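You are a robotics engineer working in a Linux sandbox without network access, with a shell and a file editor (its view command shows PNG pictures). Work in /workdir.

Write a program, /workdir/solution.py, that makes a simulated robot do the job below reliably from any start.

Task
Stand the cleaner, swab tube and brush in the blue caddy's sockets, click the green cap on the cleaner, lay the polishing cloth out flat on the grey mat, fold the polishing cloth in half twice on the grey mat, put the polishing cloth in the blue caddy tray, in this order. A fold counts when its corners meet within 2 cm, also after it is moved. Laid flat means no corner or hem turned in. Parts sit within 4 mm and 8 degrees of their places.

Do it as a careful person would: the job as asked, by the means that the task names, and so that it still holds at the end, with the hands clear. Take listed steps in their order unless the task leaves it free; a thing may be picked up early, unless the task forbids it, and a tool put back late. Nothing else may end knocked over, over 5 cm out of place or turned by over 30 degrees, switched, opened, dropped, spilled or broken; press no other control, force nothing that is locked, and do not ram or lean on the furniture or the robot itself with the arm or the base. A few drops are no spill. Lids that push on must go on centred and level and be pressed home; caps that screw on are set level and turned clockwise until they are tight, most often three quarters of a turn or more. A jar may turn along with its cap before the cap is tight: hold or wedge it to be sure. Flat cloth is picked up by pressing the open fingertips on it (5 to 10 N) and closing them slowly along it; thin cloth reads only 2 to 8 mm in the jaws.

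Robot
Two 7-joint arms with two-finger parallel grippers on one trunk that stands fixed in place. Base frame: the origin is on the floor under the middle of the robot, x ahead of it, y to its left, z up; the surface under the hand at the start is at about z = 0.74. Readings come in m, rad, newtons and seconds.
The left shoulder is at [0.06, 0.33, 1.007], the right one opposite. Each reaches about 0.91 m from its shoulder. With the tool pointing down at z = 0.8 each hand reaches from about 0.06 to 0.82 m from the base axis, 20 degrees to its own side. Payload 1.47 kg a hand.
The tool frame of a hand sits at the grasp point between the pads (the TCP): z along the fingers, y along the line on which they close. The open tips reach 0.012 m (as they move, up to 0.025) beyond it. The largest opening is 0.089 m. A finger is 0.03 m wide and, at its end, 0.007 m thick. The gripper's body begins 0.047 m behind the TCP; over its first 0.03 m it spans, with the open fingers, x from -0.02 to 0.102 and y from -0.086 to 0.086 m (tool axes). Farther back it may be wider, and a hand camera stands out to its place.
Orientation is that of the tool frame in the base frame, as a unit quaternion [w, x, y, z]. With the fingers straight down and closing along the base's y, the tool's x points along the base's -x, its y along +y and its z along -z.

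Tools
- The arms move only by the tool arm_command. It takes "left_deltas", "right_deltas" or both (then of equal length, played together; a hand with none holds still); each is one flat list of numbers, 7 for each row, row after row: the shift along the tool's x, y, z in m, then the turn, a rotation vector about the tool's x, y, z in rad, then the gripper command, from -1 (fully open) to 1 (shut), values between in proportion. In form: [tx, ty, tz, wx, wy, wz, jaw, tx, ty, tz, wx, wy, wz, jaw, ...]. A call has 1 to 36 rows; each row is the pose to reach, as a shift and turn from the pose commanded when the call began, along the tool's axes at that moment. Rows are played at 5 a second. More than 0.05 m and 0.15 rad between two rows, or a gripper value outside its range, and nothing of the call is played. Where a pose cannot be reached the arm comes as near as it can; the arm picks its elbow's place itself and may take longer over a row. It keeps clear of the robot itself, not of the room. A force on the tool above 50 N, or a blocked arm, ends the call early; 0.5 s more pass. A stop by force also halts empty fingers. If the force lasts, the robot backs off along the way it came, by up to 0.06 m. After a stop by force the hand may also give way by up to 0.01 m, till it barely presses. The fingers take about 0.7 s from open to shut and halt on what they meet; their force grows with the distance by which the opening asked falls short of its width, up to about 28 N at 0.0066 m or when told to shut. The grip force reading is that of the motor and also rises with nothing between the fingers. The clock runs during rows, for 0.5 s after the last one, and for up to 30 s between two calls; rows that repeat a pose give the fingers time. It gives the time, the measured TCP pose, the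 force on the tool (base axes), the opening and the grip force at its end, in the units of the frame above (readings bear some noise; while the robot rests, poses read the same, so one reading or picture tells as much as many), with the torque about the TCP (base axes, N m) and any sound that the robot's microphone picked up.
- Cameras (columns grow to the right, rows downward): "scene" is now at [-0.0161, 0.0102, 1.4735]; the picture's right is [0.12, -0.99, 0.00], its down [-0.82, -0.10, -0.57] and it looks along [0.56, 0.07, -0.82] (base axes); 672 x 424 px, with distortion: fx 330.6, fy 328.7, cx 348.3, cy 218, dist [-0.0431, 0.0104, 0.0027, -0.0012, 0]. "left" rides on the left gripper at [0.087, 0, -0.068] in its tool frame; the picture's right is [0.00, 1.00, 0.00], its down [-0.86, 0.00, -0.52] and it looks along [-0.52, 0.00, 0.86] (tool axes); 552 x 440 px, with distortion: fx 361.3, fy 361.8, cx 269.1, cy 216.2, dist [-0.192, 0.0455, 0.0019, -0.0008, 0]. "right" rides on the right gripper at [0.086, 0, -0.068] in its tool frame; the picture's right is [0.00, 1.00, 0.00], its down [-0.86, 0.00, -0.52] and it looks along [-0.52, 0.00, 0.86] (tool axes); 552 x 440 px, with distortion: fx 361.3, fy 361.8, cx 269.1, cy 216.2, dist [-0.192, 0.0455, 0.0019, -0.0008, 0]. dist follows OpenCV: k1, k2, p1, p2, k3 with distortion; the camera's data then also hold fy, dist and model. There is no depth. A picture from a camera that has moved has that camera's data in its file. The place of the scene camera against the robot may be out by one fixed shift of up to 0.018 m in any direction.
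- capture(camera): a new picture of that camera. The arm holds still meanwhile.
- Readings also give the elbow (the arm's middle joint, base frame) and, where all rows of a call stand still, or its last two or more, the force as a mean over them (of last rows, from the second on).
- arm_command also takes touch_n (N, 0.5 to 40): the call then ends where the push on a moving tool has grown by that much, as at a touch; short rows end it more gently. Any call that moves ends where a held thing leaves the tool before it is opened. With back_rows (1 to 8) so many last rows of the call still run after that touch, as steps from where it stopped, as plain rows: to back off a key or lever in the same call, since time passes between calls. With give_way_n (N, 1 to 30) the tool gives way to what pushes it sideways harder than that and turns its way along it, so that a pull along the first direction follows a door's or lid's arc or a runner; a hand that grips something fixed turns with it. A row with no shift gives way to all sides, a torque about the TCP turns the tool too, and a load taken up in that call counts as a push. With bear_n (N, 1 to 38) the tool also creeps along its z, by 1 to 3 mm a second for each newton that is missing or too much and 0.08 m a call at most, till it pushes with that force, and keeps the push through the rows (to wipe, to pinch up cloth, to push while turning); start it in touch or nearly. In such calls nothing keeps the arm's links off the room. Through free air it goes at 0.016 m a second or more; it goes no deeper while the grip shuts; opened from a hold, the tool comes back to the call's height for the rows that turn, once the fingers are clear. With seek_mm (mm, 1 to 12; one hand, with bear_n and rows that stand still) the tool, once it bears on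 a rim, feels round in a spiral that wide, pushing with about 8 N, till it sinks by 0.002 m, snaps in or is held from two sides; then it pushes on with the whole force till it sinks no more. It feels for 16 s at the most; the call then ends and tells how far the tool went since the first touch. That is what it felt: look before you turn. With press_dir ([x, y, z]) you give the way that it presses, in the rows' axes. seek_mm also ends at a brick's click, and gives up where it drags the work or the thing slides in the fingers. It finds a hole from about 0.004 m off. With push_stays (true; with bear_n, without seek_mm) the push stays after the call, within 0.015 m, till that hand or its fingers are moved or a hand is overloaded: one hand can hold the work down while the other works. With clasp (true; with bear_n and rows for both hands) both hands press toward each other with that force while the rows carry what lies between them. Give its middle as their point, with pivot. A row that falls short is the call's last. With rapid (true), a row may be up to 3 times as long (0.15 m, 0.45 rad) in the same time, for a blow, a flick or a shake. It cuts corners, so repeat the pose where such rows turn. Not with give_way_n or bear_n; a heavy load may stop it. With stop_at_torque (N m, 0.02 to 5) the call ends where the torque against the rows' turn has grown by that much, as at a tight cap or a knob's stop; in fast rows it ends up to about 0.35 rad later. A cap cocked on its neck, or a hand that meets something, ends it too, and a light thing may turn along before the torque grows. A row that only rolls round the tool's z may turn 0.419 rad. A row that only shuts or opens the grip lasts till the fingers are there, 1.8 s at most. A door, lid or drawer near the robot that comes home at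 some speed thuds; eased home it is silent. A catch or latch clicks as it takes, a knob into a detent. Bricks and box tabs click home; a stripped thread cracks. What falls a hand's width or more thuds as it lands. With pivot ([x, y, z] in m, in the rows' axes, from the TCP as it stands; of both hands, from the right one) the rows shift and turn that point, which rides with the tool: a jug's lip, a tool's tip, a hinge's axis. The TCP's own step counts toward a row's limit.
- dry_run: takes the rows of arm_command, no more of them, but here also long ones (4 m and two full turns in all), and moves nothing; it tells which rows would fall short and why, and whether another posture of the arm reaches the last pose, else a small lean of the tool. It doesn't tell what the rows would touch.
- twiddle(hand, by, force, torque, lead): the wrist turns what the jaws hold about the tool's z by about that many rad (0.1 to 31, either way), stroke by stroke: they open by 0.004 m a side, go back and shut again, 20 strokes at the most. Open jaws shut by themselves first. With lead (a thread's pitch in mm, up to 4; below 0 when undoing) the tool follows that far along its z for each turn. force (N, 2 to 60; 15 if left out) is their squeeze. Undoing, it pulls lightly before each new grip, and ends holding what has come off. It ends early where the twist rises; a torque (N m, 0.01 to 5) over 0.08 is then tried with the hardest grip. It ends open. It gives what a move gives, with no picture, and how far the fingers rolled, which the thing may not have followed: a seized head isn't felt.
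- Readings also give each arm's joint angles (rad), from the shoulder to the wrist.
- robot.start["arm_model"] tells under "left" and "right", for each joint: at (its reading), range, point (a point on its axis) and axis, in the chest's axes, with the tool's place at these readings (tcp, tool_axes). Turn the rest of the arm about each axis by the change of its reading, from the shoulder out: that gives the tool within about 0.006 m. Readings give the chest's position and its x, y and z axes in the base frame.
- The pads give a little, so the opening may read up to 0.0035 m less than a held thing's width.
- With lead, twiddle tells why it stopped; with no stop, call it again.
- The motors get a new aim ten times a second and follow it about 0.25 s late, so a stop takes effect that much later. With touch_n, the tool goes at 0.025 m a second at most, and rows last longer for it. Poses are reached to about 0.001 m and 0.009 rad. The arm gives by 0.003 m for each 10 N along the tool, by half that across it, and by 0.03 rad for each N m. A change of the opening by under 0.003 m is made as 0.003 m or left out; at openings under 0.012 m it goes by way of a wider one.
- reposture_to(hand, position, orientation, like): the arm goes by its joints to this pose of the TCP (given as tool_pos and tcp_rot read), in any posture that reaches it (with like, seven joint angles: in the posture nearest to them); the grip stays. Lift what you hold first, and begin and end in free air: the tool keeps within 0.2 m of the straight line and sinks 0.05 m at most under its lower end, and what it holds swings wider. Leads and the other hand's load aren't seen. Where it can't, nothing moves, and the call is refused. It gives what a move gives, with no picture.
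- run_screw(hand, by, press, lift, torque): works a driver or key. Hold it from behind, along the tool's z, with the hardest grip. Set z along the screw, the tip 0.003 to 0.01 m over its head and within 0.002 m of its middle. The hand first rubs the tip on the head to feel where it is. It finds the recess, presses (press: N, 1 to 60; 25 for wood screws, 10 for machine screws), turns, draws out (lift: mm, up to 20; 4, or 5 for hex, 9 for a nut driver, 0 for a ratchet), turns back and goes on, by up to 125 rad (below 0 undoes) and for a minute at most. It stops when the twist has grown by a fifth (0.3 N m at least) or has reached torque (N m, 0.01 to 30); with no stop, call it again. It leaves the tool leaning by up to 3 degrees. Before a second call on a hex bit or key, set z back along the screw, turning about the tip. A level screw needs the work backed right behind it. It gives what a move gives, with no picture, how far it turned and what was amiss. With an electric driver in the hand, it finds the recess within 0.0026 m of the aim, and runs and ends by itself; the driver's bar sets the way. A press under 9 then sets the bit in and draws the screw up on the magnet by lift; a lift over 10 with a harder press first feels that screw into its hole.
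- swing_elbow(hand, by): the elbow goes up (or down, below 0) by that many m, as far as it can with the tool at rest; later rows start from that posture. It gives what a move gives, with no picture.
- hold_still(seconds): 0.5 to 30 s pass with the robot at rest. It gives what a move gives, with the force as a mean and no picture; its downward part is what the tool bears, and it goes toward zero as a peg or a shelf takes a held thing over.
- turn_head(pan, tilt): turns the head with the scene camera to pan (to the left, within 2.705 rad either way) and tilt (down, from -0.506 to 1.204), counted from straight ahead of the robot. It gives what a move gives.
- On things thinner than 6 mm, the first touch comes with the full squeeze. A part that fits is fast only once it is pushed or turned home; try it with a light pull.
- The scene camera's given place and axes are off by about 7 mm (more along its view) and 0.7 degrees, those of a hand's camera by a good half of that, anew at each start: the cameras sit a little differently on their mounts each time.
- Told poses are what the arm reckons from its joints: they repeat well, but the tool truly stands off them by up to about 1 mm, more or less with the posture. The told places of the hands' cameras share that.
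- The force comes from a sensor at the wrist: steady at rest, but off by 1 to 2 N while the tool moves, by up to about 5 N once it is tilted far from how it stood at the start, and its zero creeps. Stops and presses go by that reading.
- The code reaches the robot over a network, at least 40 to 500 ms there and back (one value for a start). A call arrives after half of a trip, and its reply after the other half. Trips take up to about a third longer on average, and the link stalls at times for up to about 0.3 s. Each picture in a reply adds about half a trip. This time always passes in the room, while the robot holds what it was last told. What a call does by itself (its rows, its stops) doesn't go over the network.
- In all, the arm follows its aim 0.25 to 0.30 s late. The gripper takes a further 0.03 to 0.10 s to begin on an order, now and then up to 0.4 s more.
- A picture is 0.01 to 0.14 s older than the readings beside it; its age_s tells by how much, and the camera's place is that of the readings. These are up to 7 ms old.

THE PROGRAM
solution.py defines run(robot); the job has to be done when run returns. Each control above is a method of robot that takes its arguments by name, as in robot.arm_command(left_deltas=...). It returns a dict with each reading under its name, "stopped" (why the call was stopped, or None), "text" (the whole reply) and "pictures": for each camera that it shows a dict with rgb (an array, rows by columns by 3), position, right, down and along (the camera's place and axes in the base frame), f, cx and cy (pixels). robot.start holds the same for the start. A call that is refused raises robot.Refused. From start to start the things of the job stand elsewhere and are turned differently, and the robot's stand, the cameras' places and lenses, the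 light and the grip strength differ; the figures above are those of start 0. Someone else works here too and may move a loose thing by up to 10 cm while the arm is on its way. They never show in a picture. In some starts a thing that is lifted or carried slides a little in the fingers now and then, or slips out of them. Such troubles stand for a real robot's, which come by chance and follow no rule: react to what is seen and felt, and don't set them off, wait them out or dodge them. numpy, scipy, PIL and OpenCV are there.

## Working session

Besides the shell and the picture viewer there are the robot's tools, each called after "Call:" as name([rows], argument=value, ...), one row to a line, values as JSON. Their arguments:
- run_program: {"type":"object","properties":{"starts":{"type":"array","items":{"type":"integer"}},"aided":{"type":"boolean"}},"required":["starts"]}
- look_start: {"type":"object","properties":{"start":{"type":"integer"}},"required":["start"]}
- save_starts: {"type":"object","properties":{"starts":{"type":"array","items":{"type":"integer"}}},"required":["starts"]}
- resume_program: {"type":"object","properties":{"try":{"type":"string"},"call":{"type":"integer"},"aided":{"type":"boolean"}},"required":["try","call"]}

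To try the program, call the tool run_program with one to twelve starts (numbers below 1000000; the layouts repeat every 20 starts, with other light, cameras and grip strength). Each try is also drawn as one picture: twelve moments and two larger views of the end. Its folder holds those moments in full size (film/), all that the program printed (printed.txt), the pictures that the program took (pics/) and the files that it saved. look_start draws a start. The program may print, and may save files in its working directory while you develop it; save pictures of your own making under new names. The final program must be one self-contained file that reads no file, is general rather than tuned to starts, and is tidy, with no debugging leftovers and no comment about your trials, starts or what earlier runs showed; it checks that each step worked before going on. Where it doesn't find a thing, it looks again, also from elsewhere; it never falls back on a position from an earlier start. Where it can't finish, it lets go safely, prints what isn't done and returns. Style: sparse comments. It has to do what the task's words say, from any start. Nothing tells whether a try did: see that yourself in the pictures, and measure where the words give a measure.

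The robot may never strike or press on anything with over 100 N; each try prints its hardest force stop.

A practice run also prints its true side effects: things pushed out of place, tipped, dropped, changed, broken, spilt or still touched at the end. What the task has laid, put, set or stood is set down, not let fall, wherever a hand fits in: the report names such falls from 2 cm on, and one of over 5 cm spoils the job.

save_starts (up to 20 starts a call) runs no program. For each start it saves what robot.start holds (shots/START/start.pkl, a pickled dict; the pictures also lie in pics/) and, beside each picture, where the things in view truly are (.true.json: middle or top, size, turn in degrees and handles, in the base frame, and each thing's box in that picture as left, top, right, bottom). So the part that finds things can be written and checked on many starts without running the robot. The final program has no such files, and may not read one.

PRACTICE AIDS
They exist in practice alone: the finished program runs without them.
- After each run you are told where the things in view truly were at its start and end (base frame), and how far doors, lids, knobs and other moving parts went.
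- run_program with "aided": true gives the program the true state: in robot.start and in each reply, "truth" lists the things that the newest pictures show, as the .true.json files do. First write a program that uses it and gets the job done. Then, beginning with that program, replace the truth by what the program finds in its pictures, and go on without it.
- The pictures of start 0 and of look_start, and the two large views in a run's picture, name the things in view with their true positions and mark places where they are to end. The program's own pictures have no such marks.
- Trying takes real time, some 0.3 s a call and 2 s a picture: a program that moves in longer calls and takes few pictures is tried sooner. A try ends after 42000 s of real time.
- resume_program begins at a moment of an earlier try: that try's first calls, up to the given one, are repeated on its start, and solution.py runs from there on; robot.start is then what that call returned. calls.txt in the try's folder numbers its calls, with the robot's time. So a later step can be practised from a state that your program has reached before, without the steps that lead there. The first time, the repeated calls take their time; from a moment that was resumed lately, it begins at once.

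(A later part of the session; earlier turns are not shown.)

View /workdir/tmp/right0.png

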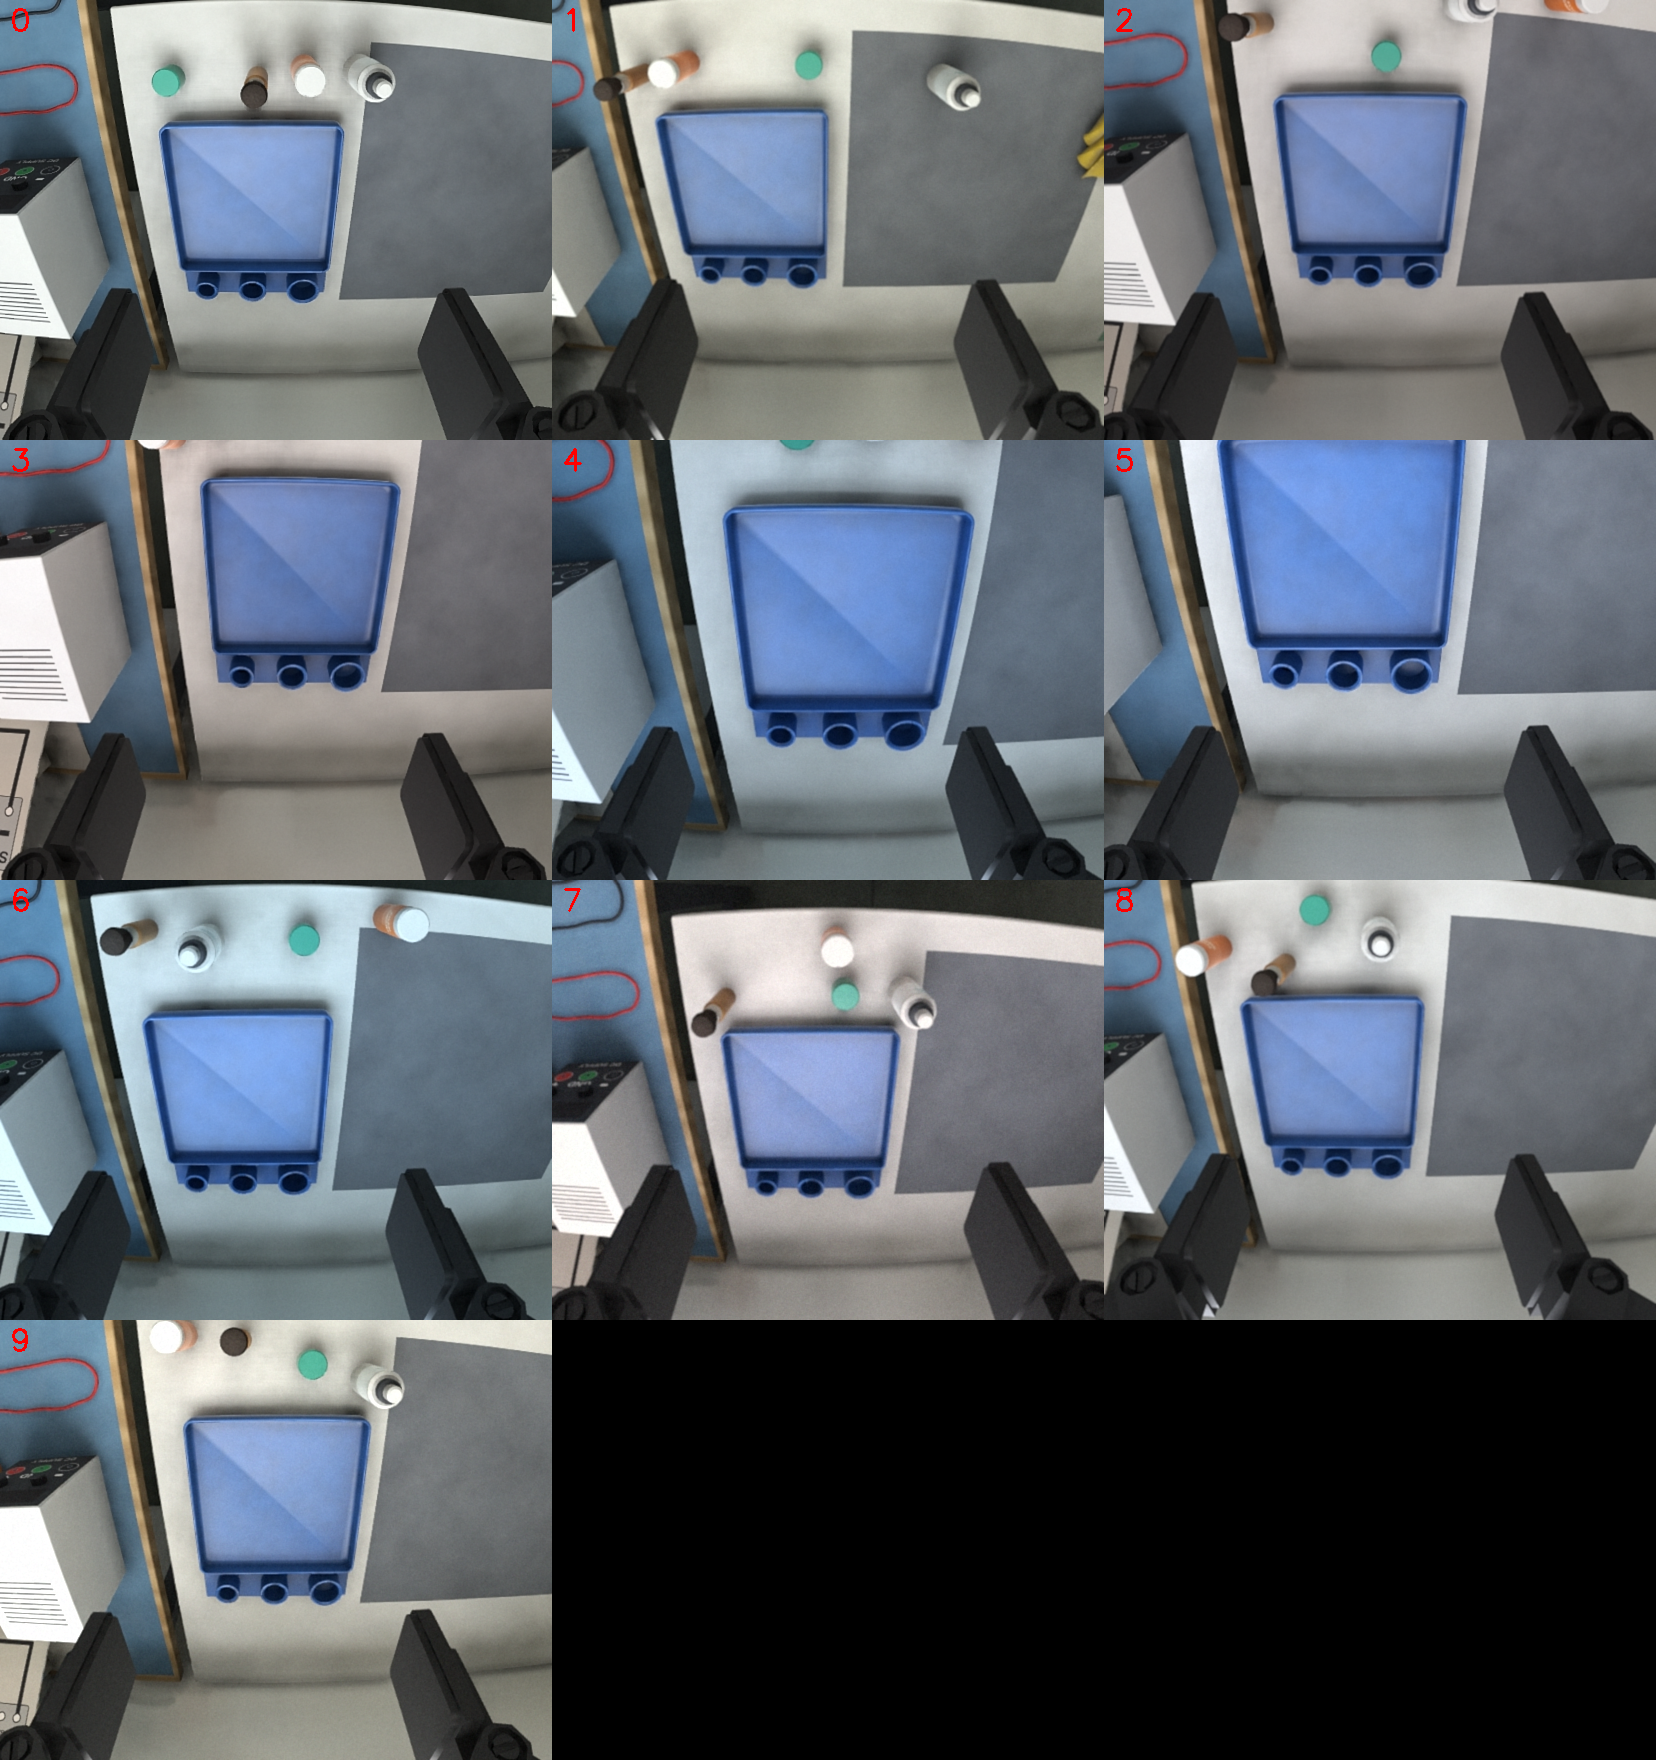

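View /workdir/tmp/left0.png

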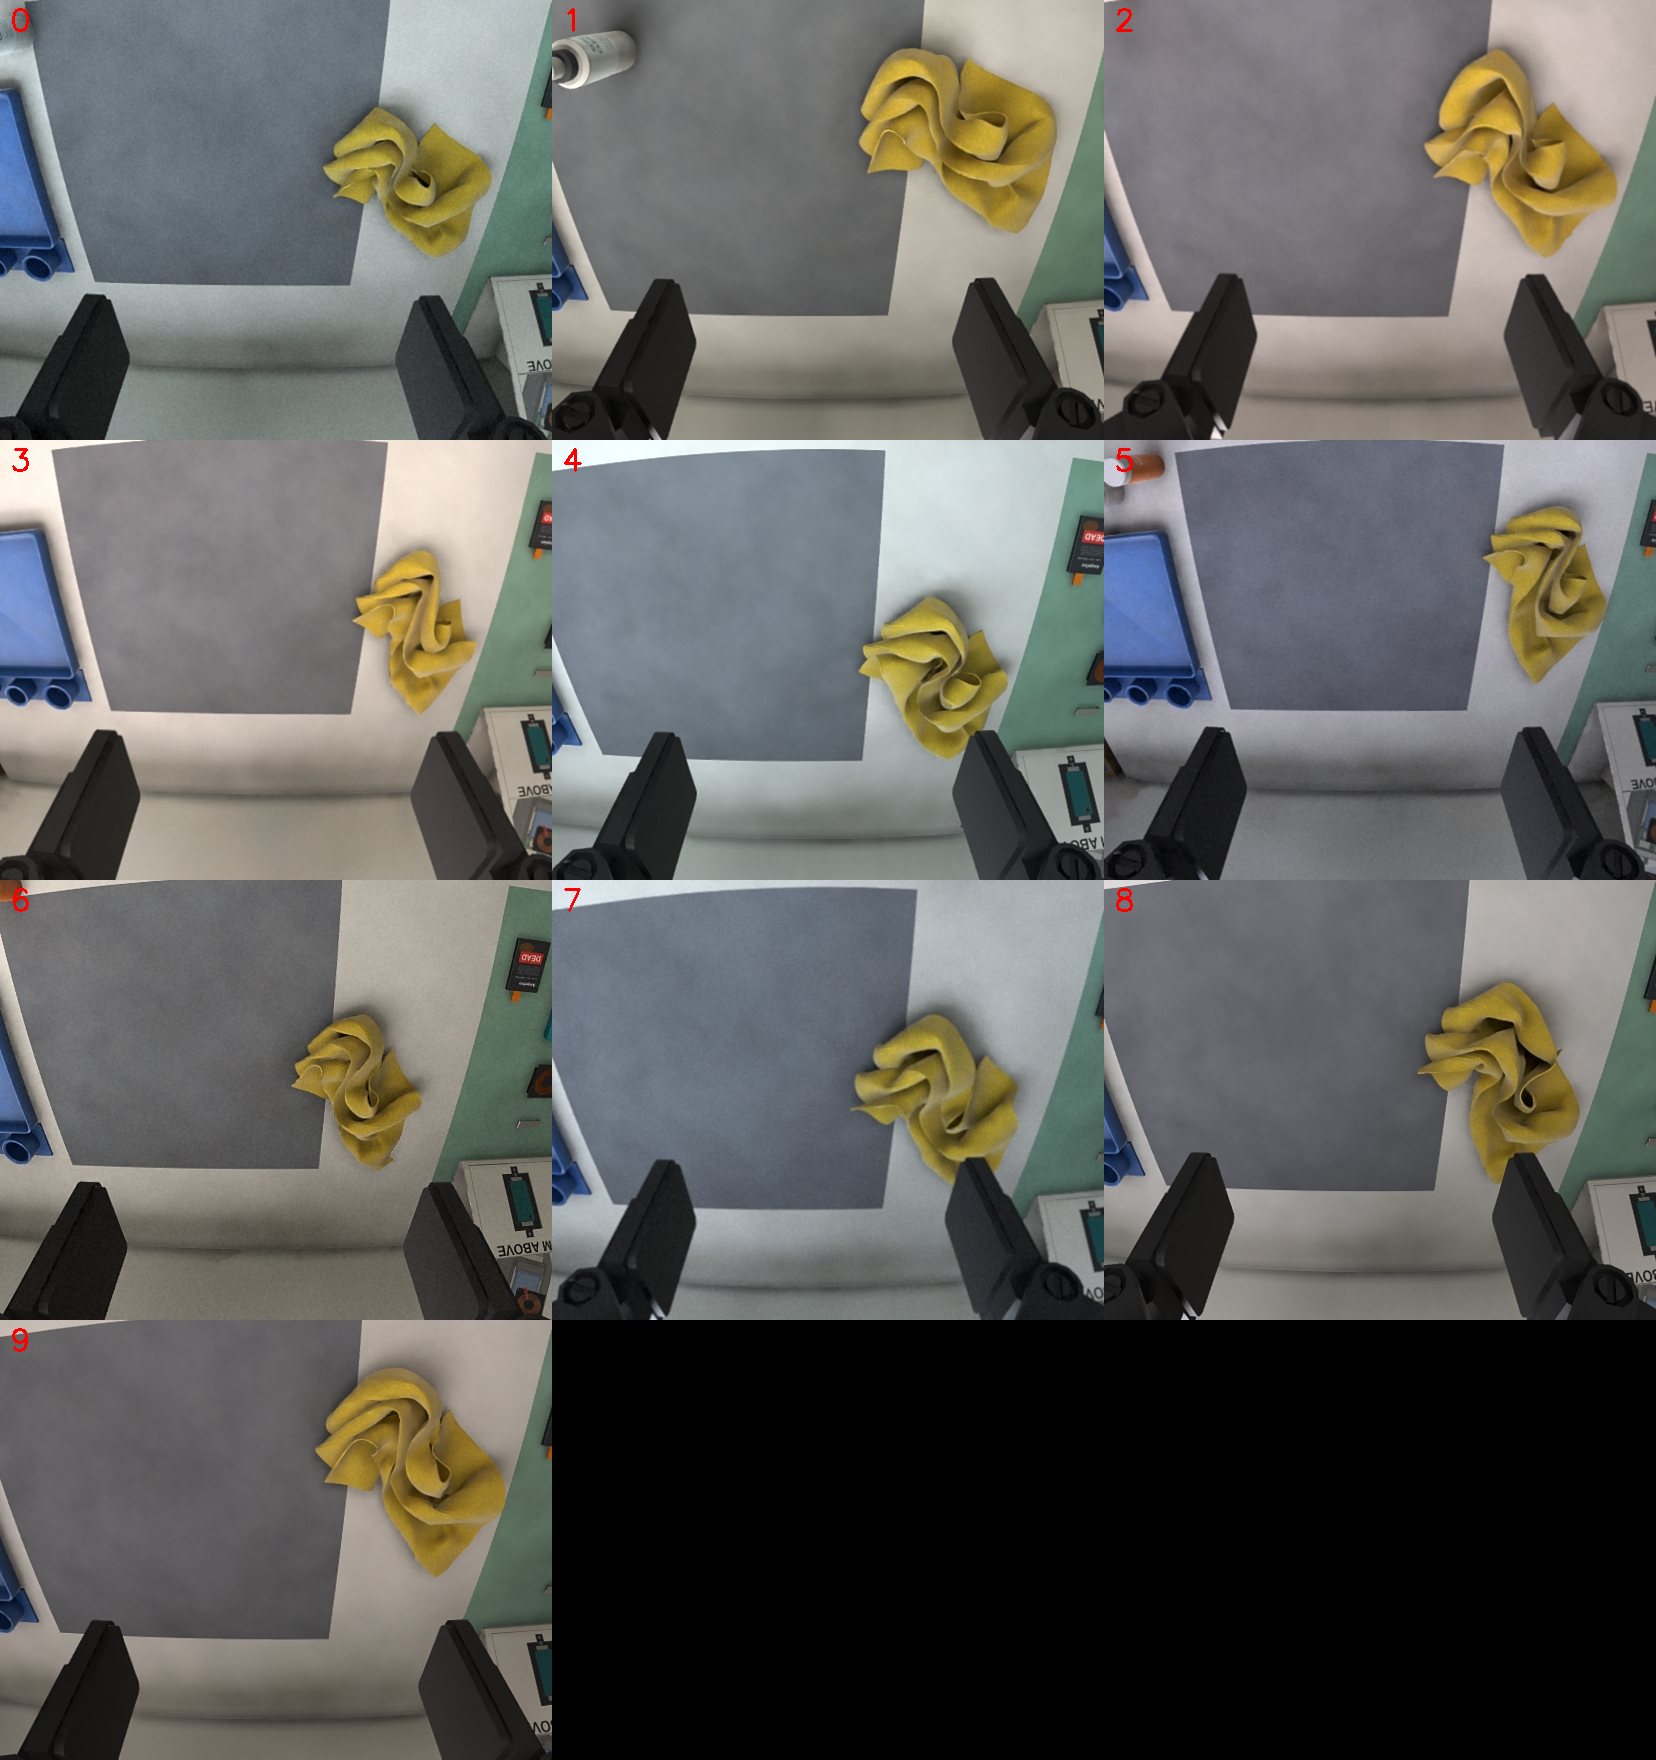

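```bash
mkdir -p /workdir/src /workdir/exp; cd /workdir
cat > exp/base0.py <<'EOF'
import pickle, time
import cv2
import numpy as np
from scipy.spatial.transform import Rotation as Rot

def down(yaw=0.0, lean=0.0, roll=0.0):
    """Fingers down; yaw about z; lean>0 tips the fingers away from the camera side."""
    return (Rot.from_euler('z', yaw) * Rot.from_euler('y', np.pi - lean) * Rot.from_euler('x', roll)).as_matrix()

def jaw_for(w): return float(np.clip(1 - 2 * w / 0.0888, -1, 1))

class Rig:
    def __init__(s, robot):
        s.robot = robot; s.r = robot.start
        s.jaw = {h: (jaw_for(s.r[h + '_grip_width']) if s.r[h + '_finger_force'] < 5 and s.r[h + '_grip_width'] > 0.004 else 1.0) for h in ('left', 'right')}
        s.truth = {t['name']: t for t in s.r.get('truth', [])}
        s.n = 0
    def take(s, r):
        s.r = {**s.r, **r}
        for t in r.get('truth') or []: s.truth[t['name']] = t
        return r
    def pos(s, h): return np.array(s.r[h + '_tool_pos'], float)
    def rot(s, h):
        w, x, y, z = s.r[h + '_tcp_rot']; return Rot.from_quat([x, y, z, w]).as_matrix()
    def play(s, rows, **kw):
        n = max(len(v) for v in rows.values())
        for k in range(0, n, 36):
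            a = {}
            for h, v in rows.items():
                v = (v + [v[-1]] * n)[:n][k:k + 36]
                p0, R0 = s.pos(h), s.rot(h)
                a[h + '_deltas'] = [float(x) for p, R, j in v for x in (*(R0.T @ (p - p0)), *Rot.from_matrix(R0.T @ R).as_rotvec(), j)]
                s.jaw[h] = v[-1][2]
            r = s.take(s.robot.arm_command(**a, **kw))
            if r['stopped']: print('stopped', r['stopped']); break
        return r
    def rows(s, h, way, step=0.04, turn=0.13, start=None, n=None):
        p, R, j = start or (s.pos(h), s.rot(h), s.jaw[h]); out = []
        for w in way:
            q = p if w[0] is None else np.array(w[0], float)
            Q = R if len(w) < 2 or w[1] is None else w[1]
            k = j if len(w) < 3 or w[2] is None else w[2]
            v = Rot.from_matrix(R.T @ Q).as_rotvec()
            m = w[3] if len(w) > 3 else int(max(1, np.ceil(np.linalg.norm(q - p) / step), np.ceil(np.linalg.norm(v) / turn)))
            out += [(p + (q - p) * i / m, R @ Rot.from_rotvec(v * i / m).as_matrix(), j + (k - j) * i / m) for i in range(1, m + 1)]
            p, R, j = q, Q, k
        return out
    def go(s, h, *way, step=0.04, **kw):
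        return s.play({h: s.rows(h, way, step)}, **kw)
    def still(s, h, jaws, **kw):
        s.jaw[h] = jaws[-1]
        return s.take(s.robot.arm_command(**{h + '_deltas': [x for j in jaws for x in (0, 0, 0, 0, 0, 0, float(j))]}, **kw))
    def snap(s, cam, name=None):
        r = s.take(s.robot.capture(camera=cam)); p = r['pictures'][cam]
        s.n += 1
        pickle.dump((p, {k: v for k, v in s.r.items() if k != 'pictures'}, s.truth), open(f'snap_{s.n:02d}_{name or cam}.pkl', 'wb'))
        return p
    def show(s, h, tag=''):
        r = s.r
        print(tag, h, 't', r['time'], r[h + '_tool_pos'], 'F', r[h + '_force'], 'w', r[h + '_grip_width'], r[h + '_finger_force'], 'q', r[h + '_joint angles'], flush=True)
EOF
cat > exp/e1.py <<'EOF'
def run(robot):
    g = Rig(robot); T = g.truth
    t0 = time.time()
    c = np.array(T['screen cleaner']['centre']); cad = np.array(T['cleaning caddy']['centre'])
    r = g.go('right', ([cad[0] + 0.11, cad[1], 0.92], down()))
    print(r['text']); print(r.keys(), r['pictures'].keys(), time.time() - t0)
    r = robot.capture(camera='right'); print(r['text'], r.keys(), time.time() - t0)
    g.snap('right', 'sock')
    g.go('right', ([cad[0] + 0.11, cad[1], 0.84], down())); g.snap('right', 'sock2')
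    g.go('right', ([cad[0], cad[1], 0.95], down()), ([0.40, -0.24, 0.9], down(0, 0.5))); g.snap('right', 'items')
    g.go('right', ([0.40, -0.24, 0.95], down(0, 0)), ([0.37, -0.24, 0.92], down(-1.57, 0))); g.snap('right', 'items2'); g.show('right')
    g.snap('scene')
    m = np.array(T['grey mat']['top'])
    g.go('left', ([m[0] - 0.05, m[1], 0.80], down()))
    for w in (0.0888, 0.07, 0.05, 0.03, 0.015, 0.0):
        g.still('left', [jaw_for(w)] * 3)
        g.go('left', ([m[0] - 0.05, m[1], 0.772], down()))
        r = g.go('left', ([m[0] - 0.05, m[1], 0.745], down()), step=0.003, touch_n=3)
        g.show('left', f'touch w={w}')
        if w == 0.05: print(r['text'])
        g.go('left', ([m[0] - 0.05, m[1], 0.79], down())); g.show('left', 'up')
    print('real', time.time() - t0)
EOF
cat exp/base0.py exp/e1.py > solution.py
```

```text
(no output)
```

Call:
run_program(starts=[0], aided=true)

```text
start 0: the program ran to its end; ended at 45 s after 35 calls; force stops 0; side effects: none; picture: runs/002_start0/film.png
truly, at the start (base frame, m): screen cleaner middle [0.37, -0.151, 0.791], turned -142.0 degrees; swab tube middle [0.369, -0.209, 0.779], turned -95.0 degrees; dust brush middle [0.379, -0.258, 0.79], turned -109.0 degrees; cleaner cap middle [0.378, -0.349, 0.754], turned -97.0 degrees; polishing cloth middle [0.536, 0.263, 0.756], its own corners [[0.495, 0.224, 0.741], [0.555, 0.179, 0.755], [0.592, 0.328, 0.743], [0.468, 0.287, 0.741]], 27% lying open; grey mat top [0.52, 0.04, 0.74], turned -90.0 degrees; blue caddy tray top [0.525, -0.265, 0.744], turned -90.0 degrees; cleaning caddy middle [0.553, -0.265, 0.756], turned -90.0 degrees; bench supply middle [0.546, -0.53, 0.81], turned -90.0 degrees
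truly, at the end (base frame, m): screen cleaner middle [0.37, -0.151, 0.791], turned -142.0 degrees; swab tube middle [0.369, -0.209, 0.779], turned -95.0 degrees; dust brush middle [0.379, -0.258, 0.79], turned -109.0 degrees; cleaner cap middle [0.378, -0.349, 0.754], turned -97.0 degrees; polishing cloth middle [0.536, 0.263, 0.756], its own corners [[0.495, 0.224, 0.741], [0.555, 0.179, 0.755], [0.592, 0.328, 0.743], [0.468, 0.287, 0.741]], 27% lying open; grey mat top [0.52, 0.04, 0.74], turned -90.0 degrees; blue caddy tray top [0.525, -0.265, 0.744], turned -90.0 degrees; cleaning caddy middle [0.553, -0.265, 0.756], turned -90.0 degrees; bench supply middle [0.546, -0.53, 0.81], turned -90.0 degrees; red test lead middle [0.38, -0.566, 0.743]; black test lead middle [0.275, -0.566, 0.743]; dead battery middle [0.416, 0.438, 0.742], turned -90.0 degrees
7631] F [0.4, 0.4, 0.2] w 0.0499 0.0 q [0.492, 0.438, 0.124, 2.112, -0.093, 0.6, -2.459]
time: 29.2
left_tool_pos: [0.4698, 0.0396, 0.7631]
left_tcp_rot: [-0.001, 0.0, 1.0, 0.001]
left_force: [0.4, 0.4, 0.2]
left_torque: [-0.05, 0.03, 0.01]
left_grip_width: 0.0499
left_finger_force: 0.0
left_joint angles: [0.492, 0.438, 0.124, 2.112, -0.093, 0.6, -2.459]
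left_elbow: [0.2081, 0.2429, 1.25]
right_tool_pos: [0.3709, -0.2409, 0.9207]
right_tcp_rot: [-0.003, 0.705, 0.709, 0.001]
right_force: [-0.3, -0.3, 0.1]
right_torque: [0.04, -0.04, -0.01]
right_grip_width: 0.0888
right_finger_force: 0.1
right_joint angles: [0.876, -0.531, -0.565, 2.599, -0.314, 1.026, -1.037]
right_elbow: [0.011, -0.4318, 1.2821]
left joints allow a turn about the tool's z of: [1.222, -6.283]
chest position: [-0.0001, 0.0001, 1.0069]
chest axes: [[1.0, 0.0, 0.0], [0.0, 1.0, 0.0], [0.0, 0.0, 1.0]]
head pan, tilt: [0.119, 0.967]
stopped in row 5 (left hand): the force on the tool changed by as much as was asked; the commanded pose now lies on the row's line, as far along as the tool got
up left t 30.1 [0.4696, 0.0402, 0.7897] F [-0.1, 0.5, 0.3] w 0.0499 0.0 q [0.48, 0.377, 0.138, 2.11, -0.082, 0.661, -2.468]
stopped stopped in row 4 (left hand): the force on the tool changed by as much as was asked; the commanded pose now lies on the row's line, as far along as the tool got
touch w=0.03 left t 34.5 [0.471, 0.0395, 0.7652] F [0.3, -0.1, 0.4] w 0.0301 0.0 q [0.48, 0.433, 0.134, 2.115, -0.099, 0.593, -2.457]
up left t 35.4 [0.4694, 0.0405, 0.7898] F [0.2, 0.1, -0.1] w 0.0301 0.0 q [0.469, 0.379, 0.148, 2.107, -0.089, 0.668, -2.464]
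stopped stopped in row 4 (left hand): the force on the tool changed by as much as was asked; the commanded pose now lies on the row's line, as far along as the tool got
touch w=0.015 left t 39.4 [0.4705, 0.0397, 0.7656] F [-0.2, 0.0, 0.2] w 0.0147 0.1 q [0.471, 0.433, 0.145, 2.115, -0.106, 0.597, -2.452]
up left t 40.4 [0.4695, 0.0401, 0.79] F [-0.1, 0.2, -0.2] w 0.0147 0.0 q [0.468, 0.379, 0.154, 2.108, -0.101, 0.667, -2.445]
stopped stopped in row 5 (left hand): the force on the tool changed by as much as was asked; the commanded pose now lies on the row's line, as far along as the tool got
touch w=0.0 left t 44.4 [0.4697, 0.0401, 0.7645] F [-0.1, 0.2, 0.3] w 0.0 22.5 q [0.463, 0.435, 0.154, 2.117, -0.113, 0.597, -2.447]
up left t 45.3 [0.4694, 0.0402, 0.7896] F [0.1, 0.2, 0.1] w 0.0 23.1 q [0.452, 0.377, 0.168, 2.115, -0.099, 0.654, -2.457]
real 72.25540375709534
```

```bash
cd /workdir; ls runs/002_start0 runs/002_start0/pics runs/002_start0/film; cat runs/002_start0/calls.txt | cut -c1-200 | head -12; head -c 4500 runs/002_start0/printed.txt; grep touch runs/002_start0/printed.txt
```

```text
runs/002_start0:
calls.txt
film
film.png
pics
printed.txt
snap_01_sock.pkl
snap_02_sock2.pkl
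snap_03_items.pkl
snap_04_items2.pkl
snap_05_scene.pkl
solution.py

runs/002_start0/film:
00_0s.png
01_7s.png
02_7s.png
03_12s.png
04_19s.png
05_24s.png
06_24s.png
07_29s.png
08_34s.png
09_40s.png
10_40s.png
11_45s.png

runs/002_start0/pics:
000_left.json
000_left.png
000_right.json
000_right.png
000_scene.json
000_scene.png
002_right.json
002_right.png
003_right.json
003_right.png
005_right.json
005_right.png
008_right.json
008_right.png
010_right.json
010_right.png
011_scene.json
011_scene.png
1 2.3 s arm_command
2 2.5 s capture
3 2.7 s capture
4 4.2 s arm_command
5 4.3 s capture
6 7.0 s arm_command
7 7.1 s capture
8 11.3 s arm_command
9 11.5 s capture
10 11.8 s capture
11 14.0 s arm_command
12 15.3 s arm_command
time: 2.3
left_tool_pos: [0.4514, 0.1017, 1.0482]
left_tcp_rot: [0.001, 0.0, 1.0, 0.0]
left_force: [-0.3, 0.0, -0.2]
left_torque: [0.0, -0.05, 0.0]
left_grip_width: 0.0888
left_finger_force: 0.1
left_joint angles: [0.482, -0.091, 0.045, 1.909, 0.003, 1.323, -2.616]
left_elbow: [0.082, 0.3161, 1.3041]
right_tool_pos: [0.6626, -0.2644, 0.9204]
right_tcp_rot: [-0.002, -0.001, 1.0, 0.002]
right_force: [0.3, 0.5, 0.3]
right_torque: [-0.04, 0.03, -0.01]
right_grip_width: 0.0888
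right_finger_force: 0.0
right_joint angles: [2.545, -0.747, -2.131, 1.463, -0.639, 1.29, -2.67]
right_elbow: [0.2669, -0.4161, 1.203]
right joints allow a turn about the tool's z of: [5.934, -0.524]
chest position: [-0.0001, 0.0002, 1.0069]
chest axes: [[1.0, 0.0001, 0.0], [-0.0001, 1.0, -0.0001], [0.0, 0.0001, 1.0]]
head pan, tilt: [0.119, 0.967]
dict_keys(['stopped', 'text', 'time', 'left_tool_pos', 'left_tcp_rot', 'left_force', 'left_torque', 'left_grip_width', 'left_finger_force', 'left_joint angles', 'left_elbow', 'right_tool_pos', 'right_tcp_rot', 'right_force', 'right_torque', 'right_grip_width', 'right_finger_force', 'right_joint angles', 'right_elbow', "right joints allow a turn about the tool's z of", 'chest position', 'chest axes', 'head pan, tilt', 'truth', 'pictures']) dict_keys([]) 2.873720407485962
taken dict_keys(['stopped', 'text', 'taken', 'truth', 'pictures']) 3.8901190757751465
 right t 11.3 [0.3708, -0.241, 0.9205] F [0.1, -0.3, -0.1] w 0.0888 0.1 q [0.874, -0.531, -0.565, 2.601, -0.314, 1.026, -1.033]
stopped stopped in row 9 (left hand): the force on the tool changed by as much as was asked; the commanded pose now lies on the row's line, as far along as the tool got
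touch w=0.0888 left t 18.8 [0.4698, 0.0403, 0.7526] F [-0.3, -0.1, 0.2] w 0.0888 0.1 q [0.518, 0.459, 0.096, 2.117, -0.079, 0.567, -2.471]
up left t 19.8 [0.4697, 0.0398, 0.7898] F [-0.1, 0.1, 0.8] w 0.0888 0.0 q [0.504, 0.375, 0.113, 2.114, -0.068, 0.654, -2.477]
stopped stopped in row 6 (left hand): the force on the tool changed by as much as was asked; the commanded pose now lies on the row's line, as far along as the tool got
touch w=0.07 left t 24.1 [0.4702, 0.0396, 0.759] F [0.2, -0.2, 0.8] w 0.0701 0.2 q [0.504, 0.447, 0.112, 2.114, -0.087, 0.583, -2.464]
up left t 25.1 [0.4697, 0.0404, 0.7898] F [0.1, -0.1, 0.4] w 0.0701 0.0 q [0.49, 0.375, 0.126, 2.115, -0.075, 0.654, -2.473]
stopped stopped in row 5 (left hand): the force on the tool changed by as much as was asked; the commanded pose now lies on the row's line, as far along as the tool got
touch w=0.05 left t 29.2 [0.4698, 0.0396, 0.7631] F [0.4, 0.4, 0.2] w 0.0499 0.0 q [0.492, 0.438, 0.124, 2.112, -0.093, 0.6, -2.459]
time: 29.2
left_tool_pos: [0.4698, 0.0396, 0.7631]
left_tcp_rot: [-0.001, 0.0, 1.0, 0.001]
left_force: [0.4, 0.4, 0.2]
left_torque: [-0.05, 0.03, 0.01]
left_grip_width: 0.0499
left_finger_force: 0.0
left_joint angles: [0.492, 0.438, 0.124, 2.112, -0.093, 0.6, -2.459]
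left_elbow: [0.2081, 0.2429, 1.25]
right_tool_pos: [0.3709, -0.2409, 0.9207]
right_tcp_rot: [-0.003, 0.705, 0.709, 0.001]
right_force: [-0.3, -0.3, 0.1]
right_torque: [0.04, -0.04, -0.01]
right_grip_width: 0.0888
right_finger_force: 0.1
right_joint angles: [0.876, -0.531, -0.565, 2.599, -0.314, 1.026, -1.037]
right_elbow: [0.011, -0.4318, 1.2821]
left joints allow a turn about the tool's z of: [1.222, -6.283]
chest position: [-0.0001, 0.0001, 1.0069]
chest axes: [[1.0, 0.0, 0.0], [0.0, 1.0, 0.0], [0.0, 0.0, 1.0]]
head pan, tilt: [0.119, 0.967]
stopped in row 5 (left hand): the force on the tool changed by as much as was asked; the commanded pose now lies on the row's line, as far along as the tool got
up left t 30.1 [0.4696, 0.0402, 0.7897] F [-0.1, 0.5, 0.3] w 0.0499 0.0 q [0.48, 0.377, 0.138, 2.11, -0.082, 0.661, -2.468]
stopped stopped in row 4 (left hand): the force on the tool changed by as much as was asked; the commanded pose now lies on the row's line, as far along as the tool got
touch w=0.03 left t 34.5 [0.471, 0.0395, 0.7652] F [0.3, -0.1, 0.4] w 0.0301 0.0 q [0.48, 0.433, 0.134, 2.115, -0.099, 0.593, -2.457]
up left t 35.4 [0.4694, 0.0405, 0.7898] F [0.2, 0.1, -0.1] w 0.0301 0.0 q [0.469, 0.379, 0.148, 2.107, -0.089, 0.668, -2.464]
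stopped stopped in row 4 (left hand): the force on the tool changed by as much as was asked; the commanded pose now lies on the row's line, as far along as the tool got
touch w=0.015 left t 39.4 [0.4705, 0.0397, 0.7656] F [-0.2, 0.0, 0.2] w 0.0147 0.1 q [0.471, 0.433, 0.145, 2.115, -0.1touch w=0.0888 left t 18.8 [0.4698, 0.0403, 0.7526] F [-0.3, -0.1, 0.2] w 0.0888 0.1 q [0.518, 0.459, 0.096, 2.117, -0.079, 0.567, -2.471]
touch w=0.07 left t 24.1 [0.4702, 0.0396, 0.759] F [0.2, -0.2, 0.8] w 0.0701 0.2 q [0.504, 0.447, 0.112, 2.114, -0.087, 0.583, -2.464]
touch w=0.05 left t 29.2 [0.4698, 0.0396, 0.7631] F [0.4, 0.4, 0.2] w 0.0499 0.0 q [0.492, 0.438, 0.124, 2.112, -0.093, 0.6, -2.459]
touch w=0.03 left t 34.5 [0.471, 0.0395, 0.7652] F [0.3, -0.1, 0.4] w 0.0301 0.0 q [0.48, 0.433, 0.134, 2.115, -0.099, 0.593, -2.457]
touch w=0.015 left t 39.4 [0.4705, 0.0397, 0.7656] F [-0.2, 0.0, 0.2] w 0.0147 0.1 q [0.471, 0.433, 0.145, 2.115, -0.106, 0.597, -2.452]
touch w=0.0 left t 44.4 [0.4697, 0.0401, 0.7645] F [-0.1, 0.2, 0.3] w 0.0 22.5 q [0.463, 0.435, 0.154, 2.117, -0.113, 0.597, -2.447]
```

View /workdir/runs/002_start0/film.png

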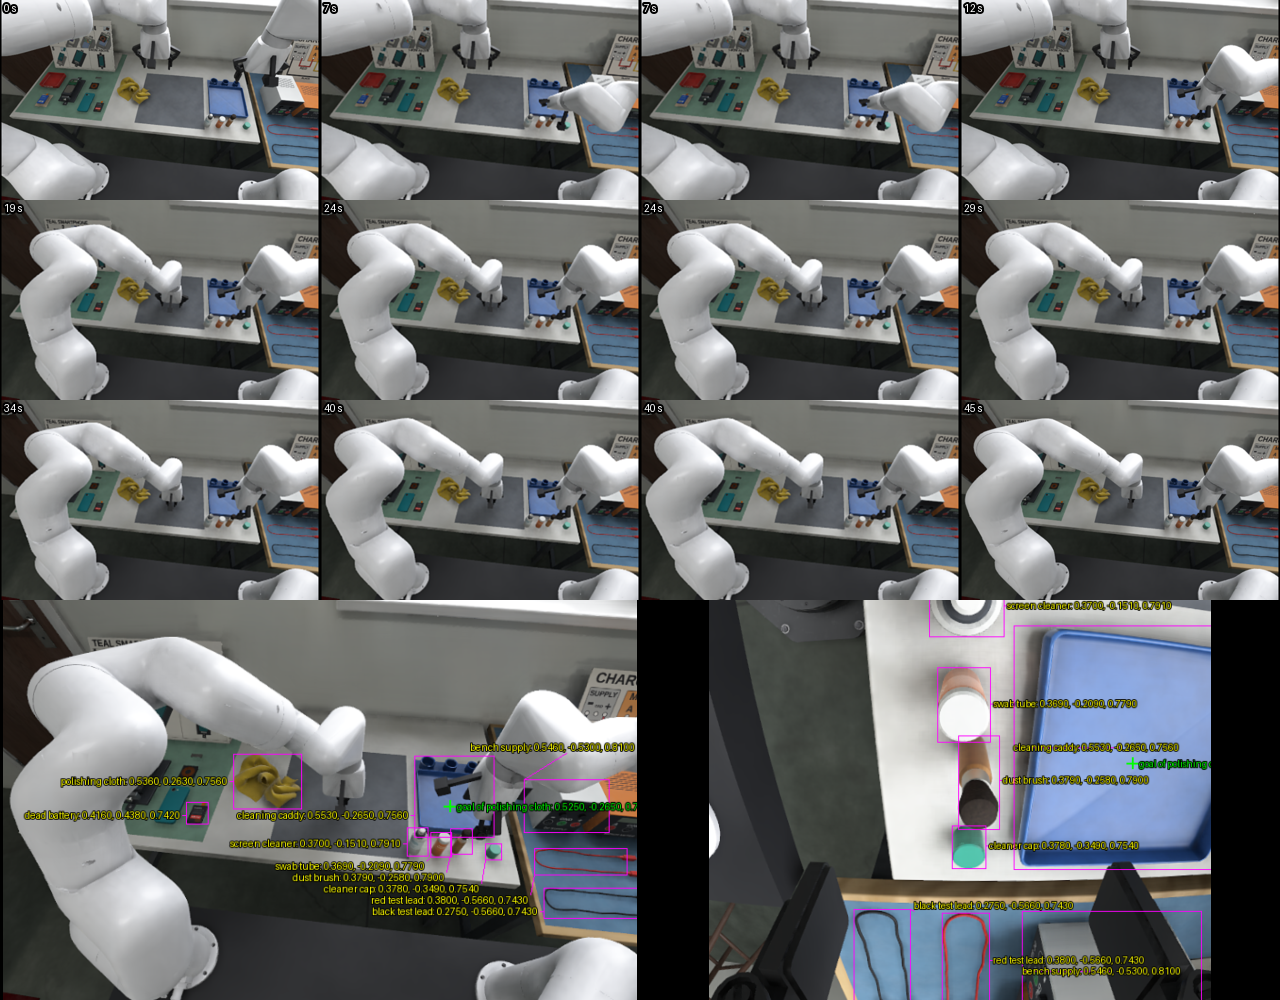

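```bash
cd /workdir; cat > tools_m.py <<'EOF'
import sys, cv2, numpy as np
def montage(files, out, cols=3, scale=1.0, label=True):
    ims=[]
    for f in files:
        im=cv2.imread(f) if isinstance(f,str) else f
        if scale!=1: im=cv2.resize(im,None,fx=scale,fy=scale,interpolation=cv2.INTER_AREA if scale<1 else cv2.INTER_CUBIC)
        if label and isinstance(f,str): cv2.putText(im,f.split('/')[-1][:-4],(4,14),0,0.5,(0,0,255),1)
        ims.append(im)
    H=max(i.shape[0] for i in ims); W=max(i.shape[1] for i in ims)
    rows=(len(ims)+cols-1)//cols
    M=np.zeros((rows*H,min(cols,len(ims))*W,3),np.uint8)
    for k,i in enumerate(ims): M[k//cols*H:k//cols*H+i.shape[0],k%cols*W:k%cols*W+i.shape[1]]=i
    cv2.imwrite(out,M)
if __name__=='__main__':
    montage(sys.argv[3:],'/workdir/tmp/m.png',int(sys.argv[1]),float(sys.argv[2]))
EOF
python3 tools_m.py 2 1.2 runs/002_start0/pics/0{03,05,08,10}_right.png
```

```text
(no output)
```

View /workdir/tmp/m.png

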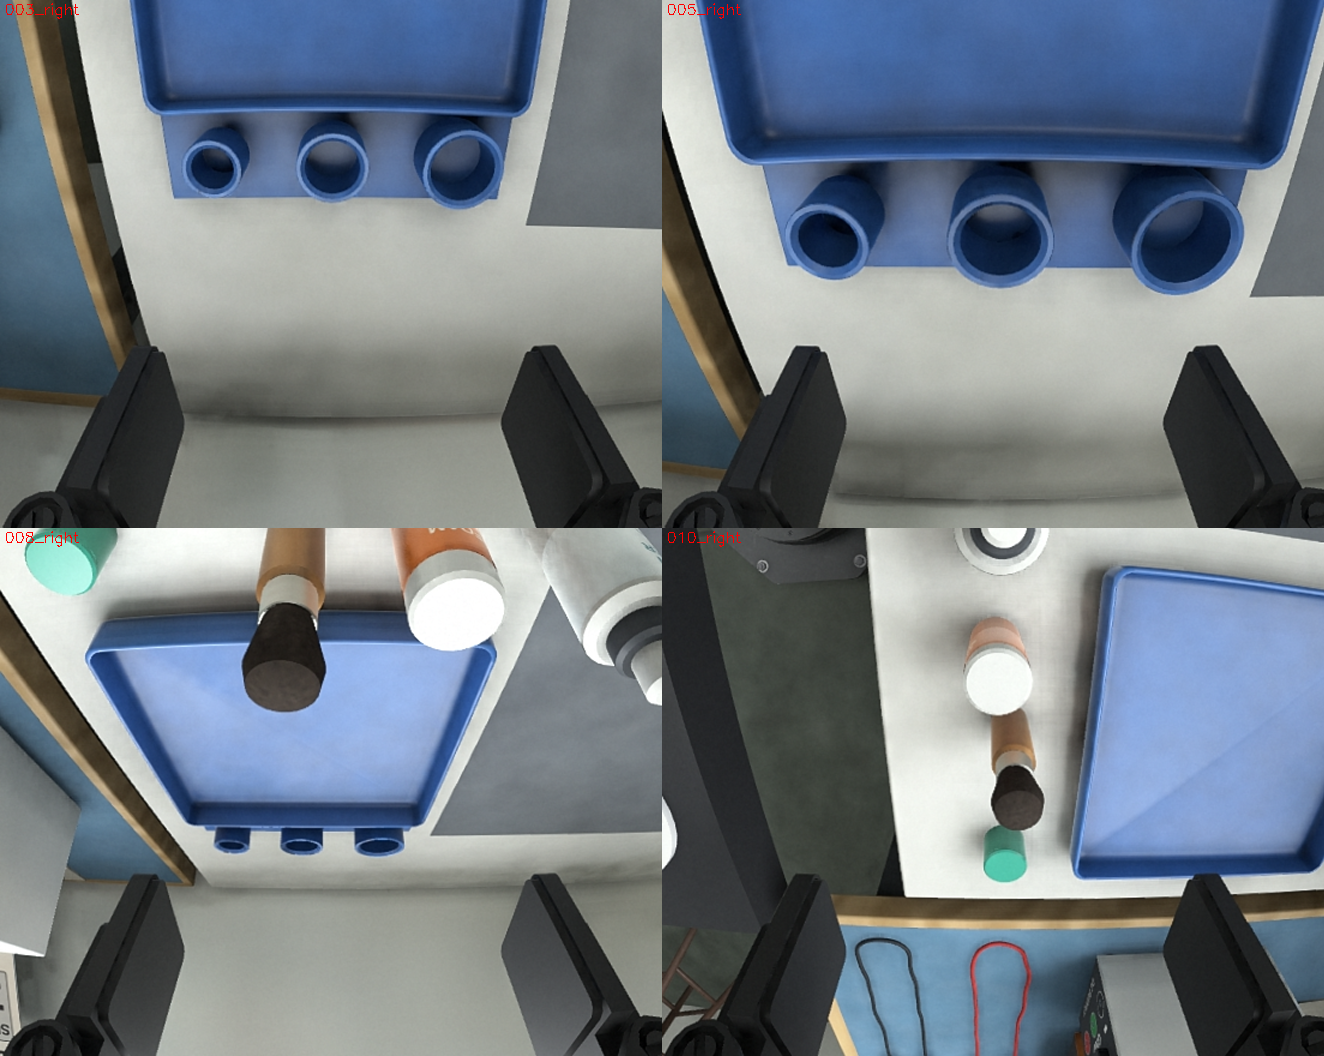

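```bash
cd /workdir
cat >> exp/base0.py <<'EOF'

TABLE = 0.74
def reach(w): return float(np.interp(w, [0, .015, .03, .05, .07, .0888], [.0245, .0256, .0252, .0231, .019, .0126]))
def cloth(g, tag='', cam='scene'):
    g.snap(cam, tag or cam)
    t = g.truth['polishing cloth']
    print(tag, 'cloth', t['own_corners'], t['lies_open'], t['top_z'], 'real %.0f' % (time.time() - T0), 'sim', g.r['time'], flush=True)
    return np.array(t['own_corners'])
def pinch(g, h, xy, yaw, w=0.04, force=7, n=8):
    R = down(yaw)
    g.go(h, ([xy[0], xy[1], 0.85], R, jaw_for(w)), ([xy[0], xy[1], TABLE + reach(w) + 0.015], R))
    g.go(h, ([xy[0], xy[1], TABLE + reach(w) - 0.004], R), step=0.004, touch_n=3); g.show(h, 'touch')
    r = g.still(h, [jaw_for(w)] * 3 + list(np.linspace(jaw_for(w), 1, n)) + [1, 1], bear_n=force); g.show(h, 'pinch')
T0 = time.time()
EOF
cat > exp/e2.py <<'EOF'
def run(robot):
    g = Rig(robot); T = g.truth
    C = np.array(T['polishing cloth']['own_corners']); c = np.array(T['polishing cloth']['centre'])
    g.go('left', ([c[0] + 0.05, c[1], 0.92], down())); cloth(g, 'top', 'left')
    k = 3; d = c[:2] - C[k, :2]; d /= np.linalg.norm(d)
    pinch(g, 'left', C[k, :2] + 0.018 * d, np.arctan2(d[1], d[0]), 0.05)
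    cloth(g, 'pinched', 'left')
    p = g.pos('left')
    r = g.go('left', (p + [0, 0, 0.1],), step=0.02); g.show('left'); print(r.get('truth'))
    cloth(g, 'lift1', 'left')
    g.go('left', ([0.5, 0.2, 1.05], down()), ([0.5, 0.1, 1.25], down()), step=0.03); g.show('left')
    cloth(g, 'hang'); cloth(g, 'hang', 'left')
    R = Rot.from_euler('z', np.pi / 2).as_matrix() @ down(0, 1.0)
    g.go('right', ([0.5, -0.22, 1.05], R)); g.show('right')
    cloth(g, 'hang', 'right')
    g.go('left', ([0.5, 0.1, 1.25], down(-1.2)));
    cloth(g, 'hang'); cloth(g, 'hang', 'right')
    g.go('right', ([0.45, -0.3, 1.05], down()))
    g.go('left', ([0.62, 0.05, 1.2], down(0)), ([0.62, 0.05, 1.14],), ([0.36, 0.05, 0.8],), ([0.3, 0.05, 0.775],), step=0.025)
    cloth(g, 'laid'); cloth(g, 'laid', 'left')
    g.go('left', (None, None, jaw_for(0.05), 3), ([0.3, 0.05, 0.85],), ([0.55, 0.05, 1.05], down(), -1))
    cloth(g, 'free', 'left')
EOF
cat exp/base0.py exp/e2.py > solution.py
```

```text
(no output)
```

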